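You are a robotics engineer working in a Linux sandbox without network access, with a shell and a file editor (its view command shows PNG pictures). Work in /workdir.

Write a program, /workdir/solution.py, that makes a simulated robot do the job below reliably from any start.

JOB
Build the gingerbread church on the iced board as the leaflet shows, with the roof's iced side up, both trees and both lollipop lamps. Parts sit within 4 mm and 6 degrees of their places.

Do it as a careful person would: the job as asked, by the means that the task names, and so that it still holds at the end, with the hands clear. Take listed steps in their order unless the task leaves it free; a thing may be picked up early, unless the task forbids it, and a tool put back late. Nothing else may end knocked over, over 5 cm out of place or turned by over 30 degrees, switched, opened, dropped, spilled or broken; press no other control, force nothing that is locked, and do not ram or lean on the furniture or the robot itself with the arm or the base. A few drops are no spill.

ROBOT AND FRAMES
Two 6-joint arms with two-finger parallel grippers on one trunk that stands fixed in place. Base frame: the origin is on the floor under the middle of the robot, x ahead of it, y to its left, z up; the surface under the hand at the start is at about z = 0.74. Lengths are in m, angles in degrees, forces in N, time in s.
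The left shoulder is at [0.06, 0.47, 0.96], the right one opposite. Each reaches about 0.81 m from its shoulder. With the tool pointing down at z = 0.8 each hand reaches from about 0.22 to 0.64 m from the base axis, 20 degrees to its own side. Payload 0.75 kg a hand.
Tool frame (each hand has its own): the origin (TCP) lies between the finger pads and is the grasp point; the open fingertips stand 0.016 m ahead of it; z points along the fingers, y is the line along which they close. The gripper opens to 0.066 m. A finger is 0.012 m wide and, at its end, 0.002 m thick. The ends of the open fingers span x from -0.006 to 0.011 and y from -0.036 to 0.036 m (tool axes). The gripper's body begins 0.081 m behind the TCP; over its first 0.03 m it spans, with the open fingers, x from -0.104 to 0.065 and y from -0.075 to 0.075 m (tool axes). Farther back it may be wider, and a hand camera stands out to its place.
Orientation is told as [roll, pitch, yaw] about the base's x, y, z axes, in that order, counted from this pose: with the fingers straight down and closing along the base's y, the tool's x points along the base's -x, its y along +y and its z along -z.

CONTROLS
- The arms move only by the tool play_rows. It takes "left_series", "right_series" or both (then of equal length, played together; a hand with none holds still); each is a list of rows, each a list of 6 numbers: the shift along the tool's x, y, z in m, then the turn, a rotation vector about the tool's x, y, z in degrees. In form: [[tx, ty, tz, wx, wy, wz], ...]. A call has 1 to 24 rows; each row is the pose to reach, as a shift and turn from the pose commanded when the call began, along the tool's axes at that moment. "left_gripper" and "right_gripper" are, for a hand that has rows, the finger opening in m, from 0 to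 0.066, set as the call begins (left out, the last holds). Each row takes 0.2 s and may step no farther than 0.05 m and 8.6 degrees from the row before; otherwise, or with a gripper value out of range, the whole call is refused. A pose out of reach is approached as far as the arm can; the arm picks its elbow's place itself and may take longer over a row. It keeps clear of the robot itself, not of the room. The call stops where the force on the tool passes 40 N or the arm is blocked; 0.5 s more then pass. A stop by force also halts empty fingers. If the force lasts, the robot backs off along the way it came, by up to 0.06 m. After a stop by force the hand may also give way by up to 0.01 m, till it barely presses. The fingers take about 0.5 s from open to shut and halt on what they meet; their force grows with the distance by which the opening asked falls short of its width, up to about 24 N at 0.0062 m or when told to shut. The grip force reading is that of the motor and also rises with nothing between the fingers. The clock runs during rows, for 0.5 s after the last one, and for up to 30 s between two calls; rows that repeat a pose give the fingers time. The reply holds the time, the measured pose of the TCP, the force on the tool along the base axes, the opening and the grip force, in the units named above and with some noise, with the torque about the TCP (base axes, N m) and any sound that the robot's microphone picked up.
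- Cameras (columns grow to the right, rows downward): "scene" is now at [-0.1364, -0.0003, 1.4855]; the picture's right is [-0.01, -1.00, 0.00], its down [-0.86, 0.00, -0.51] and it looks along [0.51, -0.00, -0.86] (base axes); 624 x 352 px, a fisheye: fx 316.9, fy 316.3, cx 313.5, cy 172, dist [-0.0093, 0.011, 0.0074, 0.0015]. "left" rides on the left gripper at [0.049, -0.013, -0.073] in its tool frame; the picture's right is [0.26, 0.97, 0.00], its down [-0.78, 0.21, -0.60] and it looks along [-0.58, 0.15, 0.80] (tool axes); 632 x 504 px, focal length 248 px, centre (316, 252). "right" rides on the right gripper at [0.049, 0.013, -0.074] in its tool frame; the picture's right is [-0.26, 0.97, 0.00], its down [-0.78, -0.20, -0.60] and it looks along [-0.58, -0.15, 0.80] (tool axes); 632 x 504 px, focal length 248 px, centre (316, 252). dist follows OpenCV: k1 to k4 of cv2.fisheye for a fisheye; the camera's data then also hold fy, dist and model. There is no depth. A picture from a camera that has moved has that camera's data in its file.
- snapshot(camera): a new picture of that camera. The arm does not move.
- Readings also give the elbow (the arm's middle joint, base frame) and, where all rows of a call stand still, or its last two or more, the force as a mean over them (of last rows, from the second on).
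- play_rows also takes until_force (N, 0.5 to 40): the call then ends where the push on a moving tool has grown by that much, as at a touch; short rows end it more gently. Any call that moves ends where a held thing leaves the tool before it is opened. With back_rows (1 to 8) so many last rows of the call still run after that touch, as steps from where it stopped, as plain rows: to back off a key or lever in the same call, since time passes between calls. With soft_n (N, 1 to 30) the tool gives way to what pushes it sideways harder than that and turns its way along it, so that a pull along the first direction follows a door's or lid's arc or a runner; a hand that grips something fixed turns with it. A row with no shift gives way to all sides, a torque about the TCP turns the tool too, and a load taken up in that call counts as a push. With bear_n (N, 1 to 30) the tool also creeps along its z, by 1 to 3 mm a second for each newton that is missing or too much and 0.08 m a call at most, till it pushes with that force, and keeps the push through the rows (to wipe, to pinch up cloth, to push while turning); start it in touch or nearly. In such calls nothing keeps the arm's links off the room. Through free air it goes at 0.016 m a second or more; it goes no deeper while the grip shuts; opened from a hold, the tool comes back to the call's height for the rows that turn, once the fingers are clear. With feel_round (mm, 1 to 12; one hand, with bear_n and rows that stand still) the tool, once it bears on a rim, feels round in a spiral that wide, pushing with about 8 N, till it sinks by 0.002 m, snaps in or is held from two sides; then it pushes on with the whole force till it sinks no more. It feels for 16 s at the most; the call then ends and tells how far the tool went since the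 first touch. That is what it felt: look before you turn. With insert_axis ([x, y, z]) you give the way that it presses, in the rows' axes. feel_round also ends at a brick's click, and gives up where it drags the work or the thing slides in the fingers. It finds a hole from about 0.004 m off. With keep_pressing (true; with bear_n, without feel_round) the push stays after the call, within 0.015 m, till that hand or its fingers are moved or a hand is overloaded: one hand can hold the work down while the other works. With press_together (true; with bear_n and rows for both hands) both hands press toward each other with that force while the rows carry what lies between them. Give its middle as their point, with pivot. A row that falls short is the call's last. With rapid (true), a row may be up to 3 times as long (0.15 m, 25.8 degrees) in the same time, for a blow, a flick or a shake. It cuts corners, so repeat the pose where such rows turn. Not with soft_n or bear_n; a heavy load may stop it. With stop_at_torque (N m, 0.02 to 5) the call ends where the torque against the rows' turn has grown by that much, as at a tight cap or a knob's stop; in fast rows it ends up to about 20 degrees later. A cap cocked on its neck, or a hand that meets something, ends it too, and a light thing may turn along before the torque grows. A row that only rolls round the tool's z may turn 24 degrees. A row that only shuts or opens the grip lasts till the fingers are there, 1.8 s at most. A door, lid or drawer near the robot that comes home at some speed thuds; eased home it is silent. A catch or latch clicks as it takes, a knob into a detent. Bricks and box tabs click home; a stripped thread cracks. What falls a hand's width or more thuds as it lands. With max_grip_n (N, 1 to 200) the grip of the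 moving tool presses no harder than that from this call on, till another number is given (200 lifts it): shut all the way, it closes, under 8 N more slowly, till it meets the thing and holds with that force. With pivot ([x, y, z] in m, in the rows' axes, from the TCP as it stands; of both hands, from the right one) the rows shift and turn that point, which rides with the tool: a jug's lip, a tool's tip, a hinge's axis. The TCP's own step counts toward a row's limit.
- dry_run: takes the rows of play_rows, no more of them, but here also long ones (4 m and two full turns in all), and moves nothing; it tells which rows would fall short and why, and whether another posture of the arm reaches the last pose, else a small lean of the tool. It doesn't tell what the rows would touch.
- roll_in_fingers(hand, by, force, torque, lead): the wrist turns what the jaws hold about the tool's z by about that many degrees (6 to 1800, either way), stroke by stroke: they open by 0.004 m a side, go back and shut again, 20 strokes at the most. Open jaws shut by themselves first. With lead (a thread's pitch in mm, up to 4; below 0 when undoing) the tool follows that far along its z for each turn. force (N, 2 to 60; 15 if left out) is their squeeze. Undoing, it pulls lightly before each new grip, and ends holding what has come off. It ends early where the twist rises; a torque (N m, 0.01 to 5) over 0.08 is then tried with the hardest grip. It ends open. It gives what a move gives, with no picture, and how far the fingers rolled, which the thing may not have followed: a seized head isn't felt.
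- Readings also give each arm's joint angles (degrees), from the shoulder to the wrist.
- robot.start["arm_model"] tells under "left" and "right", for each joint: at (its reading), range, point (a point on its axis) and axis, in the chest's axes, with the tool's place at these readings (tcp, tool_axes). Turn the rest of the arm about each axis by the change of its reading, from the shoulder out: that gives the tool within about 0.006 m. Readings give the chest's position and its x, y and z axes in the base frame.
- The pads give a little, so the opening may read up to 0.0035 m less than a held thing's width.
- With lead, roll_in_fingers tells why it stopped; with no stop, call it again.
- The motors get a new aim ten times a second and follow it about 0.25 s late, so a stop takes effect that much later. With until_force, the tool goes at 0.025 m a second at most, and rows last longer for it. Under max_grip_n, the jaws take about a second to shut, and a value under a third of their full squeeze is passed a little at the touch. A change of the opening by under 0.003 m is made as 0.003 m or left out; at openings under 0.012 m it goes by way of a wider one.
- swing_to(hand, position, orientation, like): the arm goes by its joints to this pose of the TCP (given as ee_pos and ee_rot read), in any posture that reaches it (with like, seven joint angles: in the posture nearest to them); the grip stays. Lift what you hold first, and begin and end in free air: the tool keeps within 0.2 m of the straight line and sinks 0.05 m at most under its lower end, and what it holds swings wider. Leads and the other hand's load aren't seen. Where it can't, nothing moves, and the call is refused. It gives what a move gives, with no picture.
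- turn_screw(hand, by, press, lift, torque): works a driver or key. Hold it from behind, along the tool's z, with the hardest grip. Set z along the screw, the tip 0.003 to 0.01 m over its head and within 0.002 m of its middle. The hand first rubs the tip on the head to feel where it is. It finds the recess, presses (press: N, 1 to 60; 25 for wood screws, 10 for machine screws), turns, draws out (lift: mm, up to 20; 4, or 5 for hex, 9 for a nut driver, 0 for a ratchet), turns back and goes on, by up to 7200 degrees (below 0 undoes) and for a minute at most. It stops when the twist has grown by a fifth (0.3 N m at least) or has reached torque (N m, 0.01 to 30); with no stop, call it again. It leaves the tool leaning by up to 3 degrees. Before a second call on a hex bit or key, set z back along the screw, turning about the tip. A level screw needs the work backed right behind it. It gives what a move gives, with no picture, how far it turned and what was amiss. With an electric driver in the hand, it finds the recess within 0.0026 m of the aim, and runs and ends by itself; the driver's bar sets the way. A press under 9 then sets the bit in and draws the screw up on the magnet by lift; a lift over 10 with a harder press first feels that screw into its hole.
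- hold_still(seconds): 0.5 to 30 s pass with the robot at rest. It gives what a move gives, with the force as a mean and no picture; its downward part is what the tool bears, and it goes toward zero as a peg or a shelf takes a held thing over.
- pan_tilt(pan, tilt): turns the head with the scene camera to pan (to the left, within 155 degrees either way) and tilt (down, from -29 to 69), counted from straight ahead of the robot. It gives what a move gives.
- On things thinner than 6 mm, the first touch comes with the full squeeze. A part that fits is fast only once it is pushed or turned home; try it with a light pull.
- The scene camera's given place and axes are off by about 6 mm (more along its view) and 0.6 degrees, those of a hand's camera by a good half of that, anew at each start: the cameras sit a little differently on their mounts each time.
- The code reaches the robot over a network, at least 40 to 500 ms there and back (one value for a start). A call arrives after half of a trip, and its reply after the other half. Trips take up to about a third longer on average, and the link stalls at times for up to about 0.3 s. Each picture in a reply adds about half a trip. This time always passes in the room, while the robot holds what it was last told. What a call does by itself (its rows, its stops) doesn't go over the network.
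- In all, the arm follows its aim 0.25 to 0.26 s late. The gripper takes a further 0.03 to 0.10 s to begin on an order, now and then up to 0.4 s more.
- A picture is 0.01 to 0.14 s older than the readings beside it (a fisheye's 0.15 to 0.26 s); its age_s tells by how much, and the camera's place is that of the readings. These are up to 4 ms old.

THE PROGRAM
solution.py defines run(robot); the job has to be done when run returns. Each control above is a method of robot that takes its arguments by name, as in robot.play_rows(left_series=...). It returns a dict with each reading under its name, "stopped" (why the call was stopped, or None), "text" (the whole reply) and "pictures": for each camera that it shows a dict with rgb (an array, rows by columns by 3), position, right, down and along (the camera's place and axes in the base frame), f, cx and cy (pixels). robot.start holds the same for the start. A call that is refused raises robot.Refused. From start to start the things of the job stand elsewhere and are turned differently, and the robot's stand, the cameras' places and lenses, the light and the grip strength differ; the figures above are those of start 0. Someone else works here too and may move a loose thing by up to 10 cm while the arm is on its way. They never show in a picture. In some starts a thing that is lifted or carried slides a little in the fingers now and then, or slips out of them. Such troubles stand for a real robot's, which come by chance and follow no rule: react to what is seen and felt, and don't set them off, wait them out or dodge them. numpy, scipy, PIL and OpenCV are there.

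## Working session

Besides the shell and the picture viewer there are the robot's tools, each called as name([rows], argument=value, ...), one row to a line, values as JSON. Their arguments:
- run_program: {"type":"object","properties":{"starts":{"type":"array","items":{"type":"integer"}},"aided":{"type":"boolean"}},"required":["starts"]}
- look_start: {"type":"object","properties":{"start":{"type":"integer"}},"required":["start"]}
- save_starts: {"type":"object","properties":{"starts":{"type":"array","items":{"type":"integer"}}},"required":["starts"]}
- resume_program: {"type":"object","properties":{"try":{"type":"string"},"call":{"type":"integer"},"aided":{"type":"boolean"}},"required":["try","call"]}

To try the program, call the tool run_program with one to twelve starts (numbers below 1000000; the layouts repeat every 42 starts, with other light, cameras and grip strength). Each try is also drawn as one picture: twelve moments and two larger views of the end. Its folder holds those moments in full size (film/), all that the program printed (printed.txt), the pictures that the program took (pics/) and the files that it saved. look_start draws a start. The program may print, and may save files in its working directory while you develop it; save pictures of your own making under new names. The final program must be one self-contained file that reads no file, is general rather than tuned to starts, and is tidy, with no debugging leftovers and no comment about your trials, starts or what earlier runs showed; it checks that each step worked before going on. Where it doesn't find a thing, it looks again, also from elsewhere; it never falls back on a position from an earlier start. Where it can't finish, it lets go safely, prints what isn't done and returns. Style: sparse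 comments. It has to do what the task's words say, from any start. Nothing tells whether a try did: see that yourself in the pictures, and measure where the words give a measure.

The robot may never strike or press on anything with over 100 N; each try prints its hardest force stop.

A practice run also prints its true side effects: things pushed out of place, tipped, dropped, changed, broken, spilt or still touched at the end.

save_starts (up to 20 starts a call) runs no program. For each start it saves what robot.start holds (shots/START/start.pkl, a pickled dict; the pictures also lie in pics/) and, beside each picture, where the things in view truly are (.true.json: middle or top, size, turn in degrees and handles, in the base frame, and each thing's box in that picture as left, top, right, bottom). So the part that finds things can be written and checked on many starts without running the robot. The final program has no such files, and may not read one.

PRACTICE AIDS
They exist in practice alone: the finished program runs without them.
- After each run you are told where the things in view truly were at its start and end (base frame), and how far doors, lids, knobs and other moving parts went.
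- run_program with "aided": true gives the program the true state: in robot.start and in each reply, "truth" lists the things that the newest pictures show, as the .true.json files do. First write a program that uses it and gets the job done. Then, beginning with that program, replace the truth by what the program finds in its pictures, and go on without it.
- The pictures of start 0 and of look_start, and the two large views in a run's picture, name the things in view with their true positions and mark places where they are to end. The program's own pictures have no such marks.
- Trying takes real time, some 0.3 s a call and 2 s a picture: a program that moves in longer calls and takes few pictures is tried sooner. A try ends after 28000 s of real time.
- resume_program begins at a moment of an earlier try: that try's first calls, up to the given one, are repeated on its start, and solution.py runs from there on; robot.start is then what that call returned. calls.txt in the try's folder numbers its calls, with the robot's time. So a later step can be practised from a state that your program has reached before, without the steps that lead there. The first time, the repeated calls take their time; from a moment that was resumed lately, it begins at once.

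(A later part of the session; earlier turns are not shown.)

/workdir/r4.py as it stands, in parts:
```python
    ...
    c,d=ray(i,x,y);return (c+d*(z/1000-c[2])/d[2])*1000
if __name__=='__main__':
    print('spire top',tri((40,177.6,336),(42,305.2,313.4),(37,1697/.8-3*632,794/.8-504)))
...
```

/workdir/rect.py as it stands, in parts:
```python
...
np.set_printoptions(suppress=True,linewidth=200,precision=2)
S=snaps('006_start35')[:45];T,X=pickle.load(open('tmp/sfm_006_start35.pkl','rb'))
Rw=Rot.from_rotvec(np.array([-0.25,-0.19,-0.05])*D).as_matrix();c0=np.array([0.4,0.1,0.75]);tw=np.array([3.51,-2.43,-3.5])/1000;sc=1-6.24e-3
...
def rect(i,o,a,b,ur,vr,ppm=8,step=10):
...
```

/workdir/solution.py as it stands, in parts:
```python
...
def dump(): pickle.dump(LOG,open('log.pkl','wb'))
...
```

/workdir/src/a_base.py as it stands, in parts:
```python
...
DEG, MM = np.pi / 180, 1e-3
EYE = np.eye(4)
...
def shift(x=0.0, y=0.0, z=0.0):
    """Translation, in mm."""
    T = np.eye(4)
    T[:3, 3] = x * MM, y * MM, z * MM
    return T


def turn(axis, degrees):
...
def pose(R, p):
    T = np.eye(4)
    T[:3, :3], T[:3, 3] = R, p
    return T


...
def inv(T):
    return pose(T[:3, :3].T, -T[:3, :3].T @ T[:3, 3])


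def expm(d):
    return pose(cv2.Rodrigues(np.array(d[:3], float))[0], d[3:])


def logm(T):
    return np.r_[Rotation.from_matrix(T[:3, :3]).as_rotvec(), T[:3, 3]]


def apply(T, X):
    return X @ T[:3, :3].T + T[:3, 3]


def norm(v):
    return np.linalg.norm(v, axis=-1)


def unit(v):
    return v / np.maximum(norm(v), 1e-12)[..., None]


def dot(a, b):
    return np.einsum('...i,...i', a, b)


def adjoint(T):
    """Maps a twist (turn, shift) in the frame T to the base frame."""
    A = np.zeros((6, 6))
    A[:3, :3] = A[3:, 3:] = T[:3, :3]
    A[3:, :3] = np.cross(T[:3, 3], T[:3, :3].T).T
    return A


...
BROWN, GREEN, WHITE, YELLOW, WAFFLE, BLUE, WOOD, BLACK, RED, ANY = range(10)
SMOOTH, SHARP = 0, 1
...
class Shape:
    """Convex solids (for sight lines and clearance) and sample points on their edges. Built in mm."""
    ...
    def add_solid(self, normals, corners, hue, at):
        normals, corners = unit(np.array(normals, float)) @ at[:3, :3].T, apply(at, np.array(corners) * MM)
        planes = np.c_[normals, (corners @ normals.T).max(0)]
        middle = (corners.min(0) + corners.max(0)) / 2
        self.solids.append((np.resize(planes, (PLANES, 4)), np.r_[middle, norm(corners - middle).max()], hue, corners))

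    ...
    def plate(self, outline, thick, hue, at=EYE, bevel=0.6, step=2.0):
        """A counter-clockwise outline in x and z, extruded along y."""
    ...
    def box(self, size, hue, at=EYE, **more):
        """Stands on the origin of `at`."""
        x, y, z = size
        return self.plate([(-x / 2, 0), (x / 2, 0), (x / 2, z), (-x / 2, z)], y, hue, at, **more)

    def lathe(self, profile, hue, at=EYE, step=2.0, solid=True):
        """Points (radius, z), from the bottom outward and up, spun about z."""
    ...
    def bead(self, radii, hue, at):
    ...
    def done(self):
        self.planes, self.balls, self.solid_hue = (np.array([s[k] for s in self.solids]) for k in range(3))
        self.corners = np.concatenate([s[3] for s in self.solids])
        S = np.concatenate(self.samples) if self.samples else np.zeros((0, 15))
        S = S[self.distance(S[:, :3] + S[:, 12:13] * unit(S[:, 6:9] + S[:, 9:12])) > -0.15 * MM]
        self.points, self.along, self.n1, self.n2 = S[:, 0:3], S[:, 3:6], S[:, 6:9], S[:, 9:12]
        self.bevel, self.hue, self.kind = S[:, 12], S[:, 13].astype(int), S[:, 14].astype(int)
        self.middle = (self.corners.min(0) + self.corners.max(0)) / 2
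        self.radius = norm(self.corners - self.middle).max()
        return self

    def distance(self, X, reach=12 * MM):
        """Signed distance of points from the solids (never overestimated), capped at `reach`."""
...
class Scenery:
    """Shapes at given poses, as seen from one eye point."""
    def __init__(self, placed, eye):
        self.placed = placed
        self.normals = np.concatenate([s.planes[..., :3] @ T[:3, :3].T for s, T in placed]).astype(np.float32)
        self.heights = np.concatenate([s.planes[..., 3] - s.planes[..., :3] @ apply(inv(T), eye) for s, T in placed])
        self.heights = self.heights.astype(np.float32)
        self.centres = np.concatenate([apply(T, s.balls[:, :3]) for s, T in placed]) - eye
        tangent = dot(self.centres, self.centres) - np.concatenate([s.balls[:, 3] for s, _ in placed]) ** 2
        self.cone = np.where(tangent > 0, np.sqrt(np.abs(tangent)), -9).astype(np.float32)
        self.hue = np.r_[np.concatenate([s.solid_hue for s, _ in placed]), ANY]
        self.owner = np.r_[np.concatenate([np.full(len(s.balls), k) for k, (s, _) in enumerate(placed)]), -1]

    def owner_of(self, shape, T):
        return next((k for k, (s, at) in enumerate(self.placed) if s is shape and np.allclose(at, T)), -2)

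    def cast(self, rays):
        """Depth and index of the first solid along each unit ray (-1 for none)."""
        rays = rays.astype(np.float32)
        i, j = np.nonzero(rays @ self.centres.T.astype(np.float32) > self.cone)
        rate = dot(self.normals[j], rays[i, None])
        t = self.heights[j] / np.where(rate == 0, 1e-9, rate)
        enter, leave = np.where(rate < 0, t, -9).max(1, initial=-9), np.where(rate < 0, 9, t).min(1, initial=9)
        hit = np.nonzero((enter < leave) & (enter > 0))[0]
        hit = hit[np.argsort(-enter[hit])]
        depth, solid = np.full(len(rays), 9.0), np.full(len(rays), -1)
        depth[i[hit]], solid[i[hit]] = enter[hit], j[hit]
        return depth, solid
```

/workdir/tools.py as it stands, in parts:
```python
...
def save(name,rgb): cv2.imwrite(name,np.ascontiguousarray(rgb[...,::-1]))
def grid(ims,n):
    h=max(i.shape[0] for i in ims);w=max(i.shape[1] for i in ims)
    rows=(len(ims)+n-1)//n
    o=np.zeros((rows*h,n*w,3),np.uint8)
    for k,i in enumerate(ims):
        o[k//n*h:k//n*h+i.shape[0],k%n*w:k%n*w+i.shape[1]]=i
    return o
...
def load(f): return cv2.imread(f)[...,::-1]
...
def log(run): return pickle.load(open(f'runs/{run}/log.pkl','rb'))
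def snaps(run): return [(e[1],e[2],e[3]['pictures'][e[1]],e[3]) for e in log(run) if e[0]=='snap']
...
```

```bash
cd /workdir; ls src
cat > src/c_edges.py <<'EOF'


# ---------------------------------------------------------------- edges in a picture

# Per hue: log(red/green) and log(blue/green), their spreads, and the correlation between them.
CHROMA = np.array([[0.66, -0.45, 0.17, 0.22, -0.5], [-0.55, -0.55, 0.30, 0.25, 0.0], [0.08, -0.09, 0.06, 0.08, -0.6],
                   [0.33, -1.50, 0.14, 0.55, 0.0], [0.47, -0.80, 0.09, 0.20, -0.5], [-0.10, 0.09, 0.06, 0.06, -0.6],
                   [0.24, -0.38, 0.07, 0.11, -0.6], [0.05, -0.08, 0.15, 0.15, 0.0], [1.30, 0.00, 0.40, 0.30, 0.0],
                   [0.00, 0.00, 9.00, 9.00, 0.0]], np.float32)


def likeness(rgb, hue):
    """How well colours match a hue, from 0 to 1."""
    L = np.log(rgb + 6)
    c = CHROMA[hue]
    u, v = (L[..., 0] - L[..., 1] - c[..., 0]) / c[..., 2], (L[..., 2] - L[..., 1] - c[..., 1]) / c[..., 3]
    miss = (u * u - 2 * c[..., 4] * u * v + v * v) / (1 - c[..., 4] ** 2)
    bright = np.clip((rgb.max(-1) - 25) / 35, 0, 1)
    return np.where(hue == BLACK, np.clip((85 - rgb.max(-1)) / 35, 0, 1), bright / (1 + (miss / 5) ** 2))


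class Picture:
    def __init__(self, data, gains):
        self.rgb = cv2.GaussianBlur(data['rgb'].astype(np.float32) * gains.astype(np.float32), (0, 0), 0.7)
        self.f, self.centre = data['f'], np.array([data['cx'], data['cy']]) - 0.5
        self.size = np.array(self.rgb.shape[1::-1])

    def pixels(self, camera, X):
        Y = apply(inv(camera), X)
        return Y[..., :2] / np.maximum(Y[..., 2:], 1e-3) * self.f + self.centre

    def rays(self, camera, pixels):
        return unit(np.insert((pixels - self.centre) / self.f, 2, 1, axis=-1)) @ camera[:3, :3].T

    def shows(self, pixels, border=5):
        return ((pixels > border) & (pixels < self.size - border)).all(-1)

    def colours(self, pixels):
        return cv2.remap(self.rgb, pixels.astype(np.float32), None, cv2.INTER_LINEAR, borderMode=cv2.BORDER_REPLICATE)


class Outline:
    """The edge samples of one placed shape that a camera should see, with the hues expected beside them."""

    def __init__(self, shape, T, picture, camera, scenery):
        eye, R = apply(inv(T), camera[:3, 3]), T[:3, :3]
        sight = unit(shape.points - eye)
        f1, f2 = dot(shape.n1, sight), dot(shape.n2, sight)
        sharp = shape.kind == SHARP
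        crease = sharp & (np.maximum(f1, f2) < -0.02)
        k = np.nonzero(np.where(sharp, np.minimum(f1, f2) < 0, np.abs(f1) < 0.131))[0]
        sight, sharp, crease, bulge = sight[k], sharp[k, None], crease[k], unit(shape.n1[k] + shape.n2[k])
        across = np.where(sharp, np.cross(shape.along[k], sight), bulge - sight * f1[k, None])
        facing = norm(across) > 0.2
        across = unit(across) * np.where(dot(across, bulge) < 0, -1, 1)[:, None]
        X = apply(T, shape.points[k] + shape.bevel[k, None] * np.where(crease[:, None], bulge, across))
        across = across @ R.T
        pixels = picture.pixels(camera, X)
        normal = across @ camera[:3, :2]
        scale = picture.f / np.maximum((X - camera[:3, 3]) @ camera[:3, 2], 1e-3) / norm(normal)
        normal = unit(normal)
        ok = np.nonzero(facing & picture.shows(pixels))[0]
        cell = np.c_[pixels[ok] / 2.5, normal[ok] * 1.2].round().astype(int) @ [1, 300, 90000, 450000]
        ok = ok[np.unique(cell, return_index=True)[1]]
        self.in_view = len(ok)
        offsets = np.array([0, -2.2, 2.2, -4, 4])[:, None, None]
        depth, solid = scenery.cast(picture.rays(camera, pixels[ok] + offsets * normal[ok]).reshape(-1, 2))
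        depth, hues = depth.reshape(5, -1) - norm(X[ok] - camera[:3, 3]), scenery.hue[solid].reshape(5, -1)
        owner = scenery.owner[solid].reshape(5, -1)
        hidden = (depth < -1.5 * MM) & (owner != scenery.owner_of(shape, T))
        clear = (depth[0] > -1.5 * MM) & ~hidden[:3].any(0) & ~(hidden & (hues == BLACK)).any(0)
        clear &= ~crease[ok] | (hues[1] == hues[2])
        ok = ok[clear]
        self.index, self.X, self.across, self.scale = k[ok], X[ok], across[ok], scale[ok]
        self.pixels, self.normal, self.crease = pixels[ok], normal[ok], crease[ok]
        self.hue = shape.hue[self.index]
        self.behind = np.where(self.crease, self.hue, hues[2, clear])
        self.jacobian = np.c_[np.cross(self.X, self.across), self.across] * self.scale[:, None]

    def search(self, picture, span):
        """Finds colour steps along each normal: their offsets in pixels and how well they fit."""
        steps = np.arange(-span - 2, span + 3)
        C = picture.colours(self.pixels[:, None] + steps[:, None] * self.normal[:, None])
        slope = norm(C[:, 2:] - C[:, :-2])
        before, peak, after = slope[:, :-2], slope[:, 1:-1], slope[:, 2:]
        self.offsets = steps[2:-2] + np.clip(0.5 * (before - after) / np.minimum(before - 2 * peak + after, -1e-6), -0.5, 0.5)
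        contrast = np.maximum(peak - 4, 0) / (norm(C[:, 2:-2]) + 30)
        like = likeness(C, self.hue[:, None])
        inside, outside = like[:, :-4], like[:, 4:]
        distinct = (self.behind != self.hue)[:, None]
        fit = np.where(distinct, (0.03 + inside) * (1.05 - outside), 0.5 * (0.03 + inside) * (0.1 + outside))
        self.scores = ((peak > before) & (peak >= after)) * contrast / (contrast + 0.06) * fit

    def match(self, predicted, sigma):
        """Soft assignment: the offset each sample should move by, and its weight."""
        W = self.scores * np.exp(-0.5 * ((self.offsets - predicted[:, None]) / np.reshape(sigma, (-1, 1))) ** 2)
        total = W.sum(1) + 1e-9
        return (W * self.offsets).sum(1) / total, total / (total + 0.12)
EOF
python3 - <<'EOF'
import re
p='/workdir/src/a_base.py';s=open(p).read()
s=s.replace("""        self.eye = eye
        self.normals""","""        self.placed = placed
        self.normals""")
s=s.replace("""    def cast(self, rays):""","""    def owner_of(self, shape, T):
        return next((k for k, (s, at) in enumerate(self.placed) if s is shape and np.allclose(at, T)), -2)

    def cast(self, rays):""")
open(p,'w').write(s)
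EOF
cat > geo.py <<'EOF'
import sys,pickle
for f in ('a_base','c_edges'): exec(open(f'/workdir/src/{f}.py').read())
from tools import snaps,save,grid,label
np.set_printoptions(suppress=True,linewidth=200,precision=2)
def sym(half): return list(half)+[(-x,z) for x,z in half[::-1] if abs(x)>1e-9]
P0=dict(
 gable=dict(w=63,ho=63.5,hx=60.5,hz=65.5,nx=54.5,nz=57.5,so=43.6,soz=68.4,si=36.4,siz=75.6,sz=33,top=112,bev=.6,th=6),
 nave=dict(w=70,h=66,so=58.6,si=51.4,sz=33,bev=.6,th=6),
 roof=dict(w=73,h=74,bev=.6,th=6),
 towerA=dict(w=34,h=125,so=24.6,si=17.4,sz=62.5,bev=.6,th=6),
 towerB=dict(w=34,h=125,so=24.6,si=17.4,sz=62.5,bev=.6,th=6),
 low=dict(w=26,z0=9,x1=19,z1=26,x2=21.3,x3=13.8,z2=44,x4=15.8,xt=7.5,top=62,s=3.6,sz=34,bev=.6,th=6),
 high=dict(w=26,z0=9,x1=19,z1=26,x2=21.3,x3=13.8,z2=44,x4=15.8,top=74,s=3.6,sz=34,bev=.6,th=6),
 board=dict(g1=-9,g2=101,v=32,t1=-95,t2=-54,half=6.6,gs=66.8,ts=38,gp=7.1,tp=7,rl=5,rw=3.3,rh=3.5,zc=3,sl=5,sw=3.3,sh=3.5,sz=3,f1=21,f2=99,fv=-67,fa=10.5,fb=18,fs=29.8,l1=-109,l2=-49,lv=-67,lr=9,lh=15,hr=3.8),
 cap=dict(w=28,z0=6,z1=12,pw=17,R=24,rr=3.2,rz=15),
 spire=dict(r0=20,z0=6,r1=8.5,z1=68,r2=8.5,top=79,hr=3.8),
 cross=dict(w=3.5,th=7,a=13,z0=10,z1=30,z2=37,top=48,bev=.8),
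 lamp=dict(rs=2.5,z0=50,r0=5,z1=53,r=9,z2=64,r1=4,top=69),
 cane=dict(r=5,l=63),
 ltray=dict(x0=-260,x1=76,y0=-30,y1=230,t=8,rl=20,rw=5,rh=8,ry=6.3,hx1=-210,hx2=-145,hr=9,hh=19,hole=3.8),
 rtray=dict(x0=-280,x1=42,y0=-232,y1=28,t=8,rl=20,rw=5,rh=16,ry=6.3,tl=20,th=9,hx=-232,hy=-189,hr=8,hh=10,hole=3.8))
def build(kind,d):
    p=type('P',(),d);s=Shape()
    if kind=='gable': s.plate(sym([(p.w,0),(p.w,p.ho),(p.hx,p.hz),(p.nx,p.nz),(p.so,p.soz),(p.so,p.sz),(p.si,p.sz),(p.si,p.siz),(0,p.top)]),p.th,BROWN,bevel=p.bev)
    if kind in('nave','towerB'): s.plate(sym([(p.si,0),(p.si,p.sz),(p.so,p.sz),(p.so,0),(p.w,0),(p.w,p.h)]),p.th,BROWN,bevel=p.bev)
    if kind=='roof': s.plate(sym([(p.w,0),(p.w,p.h)]),p.th,BROWN,bevel=p.bev)
    if kind=='towerA': s.plate(sym([(p.w,0),(p.w,p.h),(p.so,p.h),(p.so,p.sz),(p.si,p.sz),(p.si,p.h)]),p.th,BROWN,bevel=p.bev)
    if kind in('low','high'):
        mid=[(p.w,0),(p.w,p.z0),(p.x1,p.z1),(p.x2,p.z1),(p.x3,p.z2),(p.x4,p.z2)]
        s.plate(sym(mid+[(p.xt,p.top),(p.s,p.top),(p.s,p.sz)] if kind=='low' else [(p.s,p.sz),(p.s,0)]+mid+[(0,p.top)]),p.th,GREEN,bevel=p.bev)
    if kind=='board':
        s.box((280,215,8),BLUE,shift(z=-8));s.samples=[]
        def row(at,pos,stop):
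            for a in pos:
                for e in (1,-1): s.bead((p.rl,p.rw,p.rh),WHITE,at@shift(a,e*p.half,p.zc))
            for e in (1,-1): s.bead((p.sw,p.sl,p.sh),WHITE,at@shift(e*stop,0,p.sz))
        for u in (p.g1,p.g2): row(shift(u,p.v)@turn('z',90),np.arange(-4,5)*p.gp,p.gs)
        for u in (p.t1,p.t2): row(shift(u,p.v)@turn('z',90),(np.arange(4)-1.5)*p.tp,p.ts)
        for u in (p.f1,p.f2): row(shift(u,p.fv),[-p.fb,-p.fa,p.fa,p.fb],p.fs)
        for u in (p.l1,p.l2): s.lathe([(p.lr,0),(p.lr,p.lh),(p.hr,p.lh)],WHITE,shift(u,p.lv))
    if kind=='cap':
        s.plate(sym([(p.w,p.z0),(p.w,p.z1)]),2*p.w,BROWN).box((2*p.pw,2*p.pw,p.z0),BROWN)
        a=np.linspace(-60,240,21)*DEG;s.lathe(np.c_[p.R+p.rr*np.cos(a),p.rz+p.rr*np.sin(a)],WHITE,solid=False)
        for k in range(12): s.add_solid(np.r_[np.eye(3),-np.eye(3)],np.array(list(itertools.product((-2,2),(-6,6),(-3,2)))),WHITE,turn('z',30*k)@shift(p.R,0,p.rz))
    if kind=='spire': s.lathe([(0,0),(p.r0,0),(p.r0,p.z0),(p.r1,p.z1)],WAFFLE).lathe([(0,p.z1),(p.r2,p.z1),(p.r2,p.top),(p.hr,p.top)],WHITE)
    if kind=='cross': s.plate(sym([(p.w,p.z0),(p.w,p.z1),(p.a,p.z1),(p.a,p.z2),(p.w,p.z2),(p.w,p.top)]),p.th,YELLOW,bevel=p.bev,step=1.5)
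    if kind=='lamp': s.lathe([(0,0),(p.rs,0),(p.rs,p.z0)],WHITE).lathe([(0,p.z0),(p.r0,p.z0),(p.r,p.z1),(p.r,p.z2),(p.r1,p.top),(0,p.top)],YELLOW,step=1.5)
    if kind=='cane': s.lathe([(0,-p.l),(p.r,-p.l),(p.r,p.l),(0,p.l)],ANY,turn('y',90))
    if kind in('ltray','rtray'):
        s.box((p.x1-p.x0,p.y1-p.y0,p.t),WOOD,shift((p.x0+p.x1)/2,(p.y0+p.y1)/2,-p.t),step=5)
        if kind=='ltray':
            racks=[(0,y,p.rl,p.rh) for y in (0,66,134,200)]+[(-170,y,p.rl,p.rh) for y in (134,200)];hold=[(p.hx1,0),(p.hx2,0)]
        else:
            racks=[(0,-y,p.rl,p.rh) for y in (0,66,134,200)]+[(-115,-y,p.tl,p.th) for y in (0,66,134,200)];hold=[(p.hx,p.hy)]
        for x,y,l,h in racks:
            for e in (1,-1): s.box((2*l,p.rw,h),WOOD,shift(x,y+e*p.ry))
        for x,y in hold: s.lathe([(p.hr,0),(p.hr,p.hh),(p.hole,p.hh)],WOOD,shift(x,y))
    return s.done()
def initial():
    import rect
    B=[]
    def add(k,x,y,z=748,yaw=0,T=EYE): B.append([k,shift(x,y,z)@turn('z',yaw)@T])
    add('board',409,138,747.5,-90);add('ltray',460,330);add('rtray',482,-58,yaw=-.6)
    for y in (330,396): add('nave',460,y)
    for y in (464,530): add('gable',460,y);add('roof',290,y)
    for k,x,y in (('towerA',482,-58),('towerA',481,-124),('towerB',481,-192),('towerB',480,-258),('low',367,-57),('low',366,-123),('high',366,-191),('high',365,-257)): add(k,x,y,yaw=-.6)
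    add('cap',279,-72.7,748,-2);add('spire',237.5,-183.2);add('cross',248,-242.8,749,90);add('lamp',251,329);add('cane',292,393.5,761,-2)
    add('lamp',307.9,307.8,751,10,turn('y',85))
    return B,[pose(*t) for t in rect.T]
def draw(pic,O,scale=2):
    im=cv2.resize(np.clip(pic.rgb,0,255).astype(np.uint8),None,fx=scale,fy=scale,interpolation=cv2.INTER_CUBIC)
    for o,w in O:
        for p,ww in zip(o.pixels,w): cv2.circle(im,tuple((((p+.5)*scale-.5)*16).round().astype(int)),12,(0,255,255) if ww>.4 else (255,0,255),-1,cv2.LINE_AA,4)
    return im[::-1,::-1]
if __name__=='__main__':
    S=snaps('006_start35')[:45];pics=[Picture(s[2],np.ones(3)) for s in S]
    dark=[cv2.dilate(cv2.morphologyEx(((s[2]['rgb'].max(2)<62)&(np.ptp(s[2]['rgb'],axis=2)<16)).astype(np.uint8),cv2.MORPH_OPEN,np.ones((7,7))),np.ones((9,9)))>0 for s in S]
    B,C0=initial();C=list(C0);P={k:dict(v) for k,v in P0.items()}
    if 'resume' in sys.argv:
        B,C,Pp=pickle.load(open('tmp/geo.pkl','rb'))
        for k in P: P[k].update({a:b for a,b in Pp[k].items() if a in P[k]})
    exec(open('geo_set.py').read())
    names=[(k,a) for k in P for a in P[k]];nb,nc=len(B),len(C);n=6*(nb+nc)+len(names)
    for span,sigs,shape in SCHED:
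        SH={k:build(k,P[k]) for k in P};dS={}
        for k,a in names:
            s=build(k,{**P[k],a:P[k][a]+1e-4})
            dS[k,a]=((s.points-SH[k].points)/1e-4,(s.bevel-SH[k].bevel)/1e-4) if len(s.points)==len(SH[k].points) else None
            if dS[k,a] is None: print('count changed',k,a)
        M=[]
        for i in range(nc):
            sc=Scenery([(SH[k],T) for k,T in B],C[i][:3,3])
            for j,(k,T) in enumerate(B):
                if norm(apply(T,SH[k].middle)-C[i][:3,3])-SH[k].radius>0.3: continue
                o=Outline(SH[k],T,pics[i],C[i],sc)
                if len(o.index)<8: continue
                o.search(pics[i],span);px=o.pixels.round().astype(int);o.scores*=~dark[i][px[:,1],px[:,0],None]
                cols=[q for q,kk in enumerate(names) if kk[0]==k and dS[kk] is not None]
                Js=np.array([(dot(dS[names[q]][0][o.index]@T[:3,:3].T,o.across)+dS[names[q]][1][o.index]*~o.crease)*o.scale for q in cols]).T
                M.append((i,j,o,np.c_[o.jacobian@adjoint(T),-o.jacobian@adjoint(C[i]),Js],np.r_[6*j+np.arange(6),6*(nb+i)+np.arange(6),6*(nb+nc)+np.array(cols)]))
        x=np.zeros(n)
        pw=np.r_[np.tile([.05]*3+[.01]*3,nb),np.tile([.01]*3+[.002]*3,nc),[(1e-4 if not shape or kk in FIX else 1.0) for kk in names]]**-2.
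        pr=np.r_[np.zeros(6*nb),np.concatenate([logm(inv(a)@b) for a,b in zip(C0,C)]),np.zeros(len(names))]
        for sig in sigs:
            H=np.diag(pw);g=-pw*pr;Ws=[]
            for i,j,o,J,c in M:
                t,w=o.match(J@x[c],sig);Ws.append(w);w=w*np.where(o.crease,.3,1)/max(1,sig)**2*(.3 if 'tray' in B[j][0] else 1);H[np.ix_(c,c)]+=J.T@(J*w[:,None]);g[c]+=J.T@(w*t)
            x=np.linalg.solve(H,g)
        for j in range(nb): B[j][1]=B[j][1]@expm(x[6*j:6*j+6])
        for i in range(nc): C[i]=C[i]@expm(x[6*(nb+i):6*(nb+i)+6])
        for q,(k,a) in enumerate(names): P[k][a]+=x[6*(nb+nc)+q]
        print(span,np.concatenate(Ws).mean(),flush=True)
    pickle.dump((B,C,P),open('tmp/geo.pkl','wb'));sd=np.sqrt(np.diag(np.linalg.inv(H)))[6*(nb+nc):]
    for k in P: print(k,'%.2f'%np.concatenate([w for m,w in zip(M,Ws) if B[m[1]][0]==k]).mean(),' '.join('%s=%.2f%s'%(a,P[k][a],'?' if sd[names.index((k,a))]>.25 else '') for a in P[k]))
    for k,T in B: print(k,apply(inv(B[1][1] if T[1,3]>.25 else B[2][1] if T[1,3]<0 else EYE),T[:3,3])*1000,Rotation.from_matrix(T[:3,:3]).as_euler('xyz',degrees=True))
    for i in range(nc): save(f'tmp/g{i}.png',draw(pics[i],[(m[2],w) for m,w in zip(M,Ws) if m[0]==i]))
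EOF
cat > geo_set.py <<'EOF'
SCHED=[(8,[5,4,3,3,2.5,2.5],0),(6,[3,3,2.5,2,2],1),(5,[2.5,2,2,1.5,1.5],1),(4,[2,1.5,1.2,1,1],1),(3,[1.2,1,1,1],1)]
FIX=[('gable','w'),('nave','w'),('roof','w'),('towerA','h'),('towerB','h')]
EOF
time OMP_NUM_THREADS=1 python3 geo.py
```

```text
a_base.py
count changed board rh
count changed board shTraceback (most recent call last):
  File "/workdir/geo.py", line 95, in <module>
    o=Outline(SH[k],T,pics[i],C[i],sc)
  File "<string>", line 67, in __init__
ValueError: cannot reshape array of size 12555 into shape (2)

real	0m14.451s
user	0m10.089s
sys	0m4.118s
```

```bash
cd /workdir; sed -i 's/normal\[ok\]).reshape(-1, 2))/normal[ok]).reshape(-1, 3))/' src/c_edges.py; sed -i 's/rh=3.5,zc=3,/rh=3.53,zc=3,/; s/sh=3.5,sz=3,/sh=3.53,sz=3,/' geo.py; time OMP_NUM_THREADS=1 python3 geo.py
```

```text
8 0.516292296308702
6 0.5120281101907507
5 0.4915711613373563
4 0.4718965994762776
3 0.47924687081125794
gable 0.45 w=63.00 ho=62.15? hx=60.82 hz=64.83? nx=54.23 nz=58.16? so=44.05 soz=67.94? si=36.34 siz=76.13? sz=34.00? top=112.41? bev=0.37 th=5.81Traceback (most recent call last):
  File "/workdir/geo.py", line 114, in <module>
    for k in P: print(k,'%.2f'%np.concatenate([w for m,w in zip(M,Ws) if B[m[1]][0]==k]).mean(),' '.join('%s=%.2f%s'%(a,P[k][a],'?' if sd[names.index((k,a))]>.25 else '') for a in P[k]))
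                               ~~~~~~~~~~~~~~^^^^^^^^^^^^^^^^^^^^^^^^^^^^^^^^^^^^^^^^^^^
ValueError: need at least one array to concatenate

real	0m45.204s
user	0m37.174s
sys	0m7.777s
```

```bash
cd /workdir; OMP_NUM_THREADS=1 python3 -c "
from geo import *
B,C,P=pickle.load(open('tmp/geo.pkl','rb'))
print(P['nave']);print([(k,T[:3,3]*1000) for k,T in B][3:5])
for k in P0: s=build(k,P0[k]);print(k,len(s.points),len(s.balls),end='; ')
for k in P: s=build(k,P[k]);print(k,len(s.points),len(s.balls),end='; ')
"
```

```text
{'w': np.float64(70.0), 'h': np.float64(66.0), 'so': np.float64(58.6), 'si': np.float64(51.4), 'sz': np.float64(33.0), 'bev': np.float64(0.6), 'th': np.float64(6.0)}
[('nave', array([460., 330., 748.])), ('nave', array([460., 396., 748.]))]
gable 28 19; nave 0 4; roof 0 1; towerA 0 4; towerB 0 4; low 24 7; high 10 8; board 8284 83; cap 480 14; spire 822 3; cross 0 3; lamp 1058 4; cane 1542 1; ltray 488 15; rtray 145 18; gable 589 19; nave 0 4; roof 0 1; towerA 0 4; towerB 0 4; low 292 7; high 10 8; board 7332 83; cap 480 14; spire 857 3; cross 0 3; lamp 1034 4; cane 1572 1; ltray 494 15; rtray 151 18; 
```

```bash
cd /workdir; python3 - <<'EOF'
p='/workdir/src/a_base.py';s=open(p).read()
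s=s.replace("S = S[self.distance(S[:, :3] + S[:, 12:13] * unit(S[:, 6:9] + S[:, 9:12])) > -0.15 * MM]","S = S[self.distance(S[:, :3]) + S[:, 12] > -0.15 * MM]")
open(p,'w').write(s)
EOF
time OMP_NUM_THREADS=1 python3 geo.py; python3 -c "
from tools import *
save('tmp/a.png',grid([load(f'tmp/g{i}.png')[300:] for i in (14,17,29,42)],2))"
```

```text
8 0.4941734399876607
6 0.5045748203403749
5 0.5031062315992848
4 0.47874696937614836
3 0.48104699667109624
gable 0.49 w=63.00 ho=61.79? hx=60.47 hz=64.30 nx=54.22 nz=57.72 so=43.78 soz=67.85 si=36.40 siz=75.54 sz=33.78 top=111.87 bev=0.86 th=6.12
nave 0.49 w=70.00 h=65.66 so=58.88 si=51.29 sz=34.52 bev=0.44 th=5.83
roof 0.41 w=73.00 h=73.98? bev=-2.58 th=4.52
towerA 0.43 w=33.61 h=125.00 so=23.96 si=16.06 sz=62.03 bev=-0.38 th=5.34
towerB 0.41 w=33.85 h=125.00 so=23.70 si=16.24 sz=63.09 bev=0.52 th=5.97
low 0.53 w=25.79 z0=9.31? x1=17.66 z1=26.05 x2=21.54 x3=13.13 z2=44.07 x4=16.03 xt=8.05 top=61.16 s=3.84 sz=33.36 bev=-0.12 th=5.47
high 0.61 w=25.81 z0=9.29? x1=17.75 z1=25.93 x2=21.62 x3=13.21 z2=43.87 x4=16.17 top=73.34 s=3.82 sz=34.56? bev=0.04 th=5.63
board 0.48 g1=-8.88? g2=101.16? v=31.29? t1=-93.82? t2=-53.86? half=6.61 gs=66.66 ts=37.73 gp=7.08 tp=6.89 rl=4.70 rw=3.13 rh=6.10 zc=3.55? sl=5.15 sw=3.11 sh=5.98 sz=3.73? f1=21.06? f2=99.13? fv=-66.65? fa=10.70 fb=18.31 fs=29.72 l1=-108.93? l2=-50.86? lv=-66.65? lr=8.95 lh=14.42? hr=3.80?
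cap 0.54 w=28.92 z0=6.32? z1=11.29? pw=17.21? R=23.42 rr=3.59 rz=15.55?
spire 0.58 r0=19.54 z0=12.10? r1=8.86 z1=67.14 r2=8.50 top=80.18 hr=3.80?
cross 0.57 w=4.05 th=6.04 a=13.58 z0=10.36? z1=29.58? z2=37.53? top=47.54? bev=-0.39
lamp 0.56 rs=2.01 z0=46.84 r0=4.85 z1=50.85 r=8.86 z2=62.87 r1=3.97 top=67.81
cane 0.24 r=5.78 l=64.95
ltray 0.49 x0=-259.35? x1=79.64? y0=-29.92 y1=231.66 t=1.15 rl=22.26 rw=5.67 rh=11.22 ry=6.55 hx1=-210.30 hx2=-145.23 hr=9.96 hh=19.82 hole=3.80?
rtray 0.51 x0=-284.56 x1=44.63 y0=-229.85 y1=30.04 t=8.03 rl=22.19 rw=5.53 rh=20.36 ry=6.57 tl=22.25 th=11.44 hx=-230.91 hy=-186.65 hr=8.92 hh=12.18? hole=3.80?
board [408.35 138.27 748.11] [ -0.06  -0.02 -90.06]
ltray [ 0. -0.  0.] [ 0.07  0.16 -0.46]
rtray [ 0. -0.  0.] [-0.03  0.13 -1.01]
nave [ 0.   -0.14  0.05] [ 0.    0.2  -0.43]
nave [-0.08 65.99  0.09] [ 0.14  0.22 -0.51]
gable [ -0.02 134.1   -0.09] [ 0.21  0.18 -0.5 ]
roof [-170.6   135.42   -1.13] [ 0.87 -0.13 -0.65]
gable [  0.11 200.05  -0.22] [ 0.13  0.05 -0.39]
roof [-175.44  199.98   -0.93] [ 0.08  0.07 -0.29]
towerA [-0.17  0.01 -0.47] [-0.01  0.29 -1.02]
towerA [ -0.11 -66.05  -0.6 ] [-0.01  0.24 -0.96]
towerB [  -0.07 -134.14   -0.39] [-0.02  0.13 -1.05]
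towerB [  -0.01 -200.07   -0.35] [-0.02  0.13 -1.12]
low [-115.05   -0.02    0.1 ] [ 0.04  0.22 -1.08]
low [-115.1   -66.06    0.12] [-0.09  0.28 -0.89]
high [-115.04 -134.      0.08] [-0.    0.17 -1.02]
high [-115.01 -200.05    0.08] [-0.07  0.16 -1.02]
cap [-202.12  -14.02    1.07] [ 0.05  0.34 -2.08]
spire [-242.09 -126.02    0.6 ] [-0.02  0.17 -2.61]
cross [-230.21 -185.1     1.81] [ 0.18 -0.01 89.27]
lamp [-210.17   -0.09    0.77] [0.27 0.2  0.28]
cane [-170.25   64.71   13.7 ] [-1.97  0.09 -0.47]
lamp [-155.95  -19.43   10.18] [ 176.61   88.46 -173.22]
real	0m50.877s
user	0m46.699s
sys	0m4.265s
```

View /workdir/tmp/a.png

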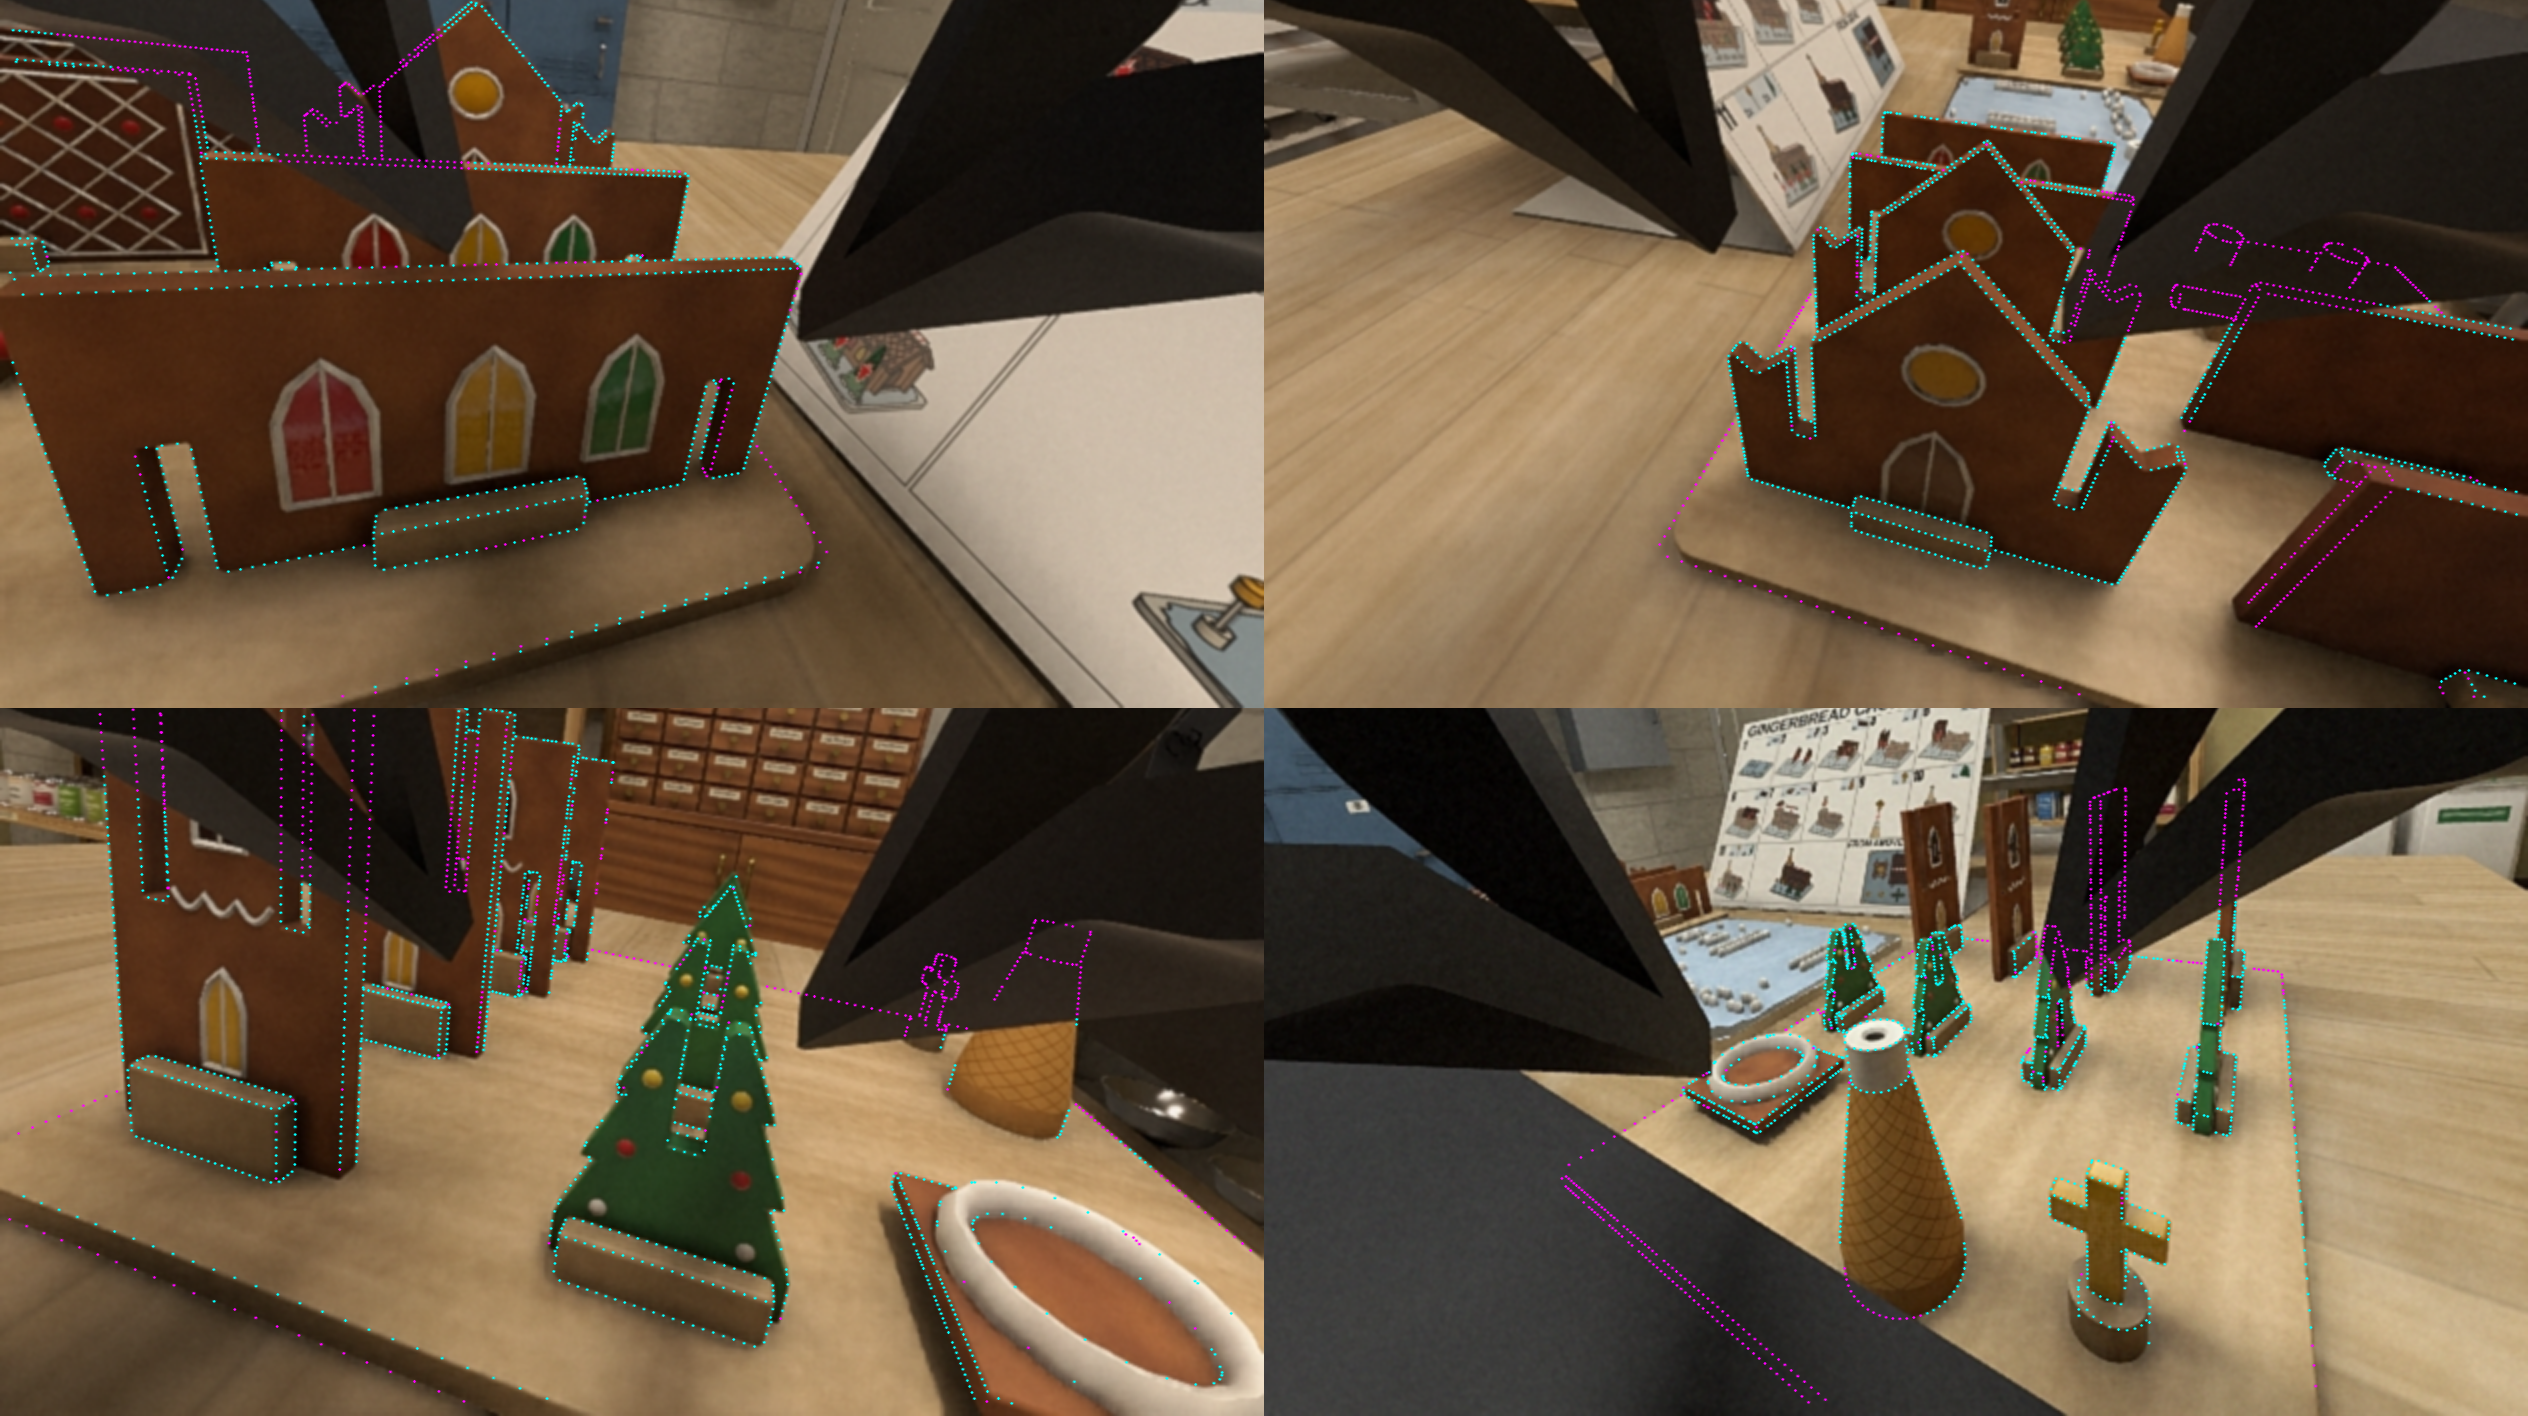

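```bash
cd /workdir; cat > geo_set.py <<'EOF'
SCHED=[(4,[2,1.5,1.2,1,1],1),(3,[1.2,1,1,1],1),(3,[1.2,1,1,1],1)]
FIX=[('gable','w'),('nave','w'),('roof','w'),('towerA','h'),('towerB','h'),('ltray','t')]
for k in P:
    if 'bev' in P[k]: P[k]['bev']=0.4;FIX.append((k,'bev'))
P['roof'].update(th=6);P['ltray']['t']=8
for j,y in ((6,134),(8,200)): B[j][1]=B[1][1]@shift(-170,y)
EOF
time OMP_NUM_THREADS=1 python3 geo.py resume | head -19; python3 -c "
from tools import *
save('tmp/a.png',grid([load(f'tmp/g{i}.png')[400:] for i in (4,10,38,22)],2))"
```

```text
4 0.48358765040652696
3 0.48657236953966754
3 0.4864573887953917
gable 0.49 w=63.00 ho=61.72? hx=60.51 hz=64.23 nx=54.32 nz=57.62 so=43.91 soz=67.34 si=36.35 siz=75.48 sz=33.68 top=111.75 bev=0.40 th=5.74
nave 0.50 w=70.00 h=65.64 so=58.92 si=51.29 sz=34.57 bev=0.40 th=5.84
roof 0.48 w=73.00 h=73.91 bev=0.40 th=5.98
towerA 0.43 w=33.82 h=125.00 so=23.74 si=16.31 sz=61.99 bev=0.40 th=5.75
towerB 0.41 w=33.82 h=125.00 so=23.73 si=16.22 sz=63.14 bev=0.40 th=5.92
low 0.52 w=25.82 z0=9.62? x1=17.92 z1=25.88? x2=21.79 x3=13.33 z2=43.95 x4=16.30 xt=8.07 top=61.42 s=3.73 sz=33.63? bev=0.40 th=5.75
high 0.61 w=25.86 z0=9.49? x1=17.95 z1=25.90 x2=21.80 x3=13.43 z2=43.82 x4=16.37 top=73.68 s=3.74 sz=34.58 bev=0.40 th=5.77
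board 0.48 g1=-8.88? g2=101.20? v=31.32? t1=-93.87? t2=-53.87? half=6.61 gs=66.69 ts=37.75 gp=7.08 tp=6.90 rl=4.67 rw=3.14 rh=6.08 zc=3.71? sl=5.15 sw=3.11 sh=5.97 sz=3.89? f1=21.08? f2=99.17? fv=-66.66? fa=10.68 fb=18.33 fs=29.72 l1=-108.96? l2=-50.86? lv=-66.66? lr=8.95 lh=14.56? hr=3.80?
cap 0.54 w=28.92 z0=6.24? z1=11.22? pw=17.31? R=23.43 rr=3.56 rz=15.52?
spire 0.58 r0=19.56 z0=12.41? r1=8.83 z1=67.21 r2=8.50 top=80.25 hr=3.80?
cross 0.56 w=4.23 th=6.52 a=13.76 z0=10.10? z1=29.38? z2=37.74? top=47.78? bev=0.40
lamp 0.57 rs=2.06 z0=46.45 r0=4.86 z1=50.46 r=8.84 z2=62.50 r1=3.96 top=67.41
cane 0.25 r=5.81 l=64.98
ltray 0.51 x0=-258.47? x1=79.62? y0=-30.16 y1=230.41 t=8.00 rl=22.26 rw=5.60 rh=11.33 ry=6.63 hx1=-210.15 hx2=-145.22 hr=9.96 hh=19.97 hole=3.80?
rtray 0.51 x0=-284.63 x1=44.60 y0=-229.85 y1=30.06 t=8.01 rl=22.19 rw=5.53 rh=20.37 ry=6.58 tl=22.25 th=11.45 hx=-230.58 hy=-185.80 hr=9.57 hh=11.98? hole=3.80?
board [408.35 138.11 747.78] [ -0.04  -0.04 -90.06]
real	0m37.852s
user	0m34.549s
sys	0m3.354s
```

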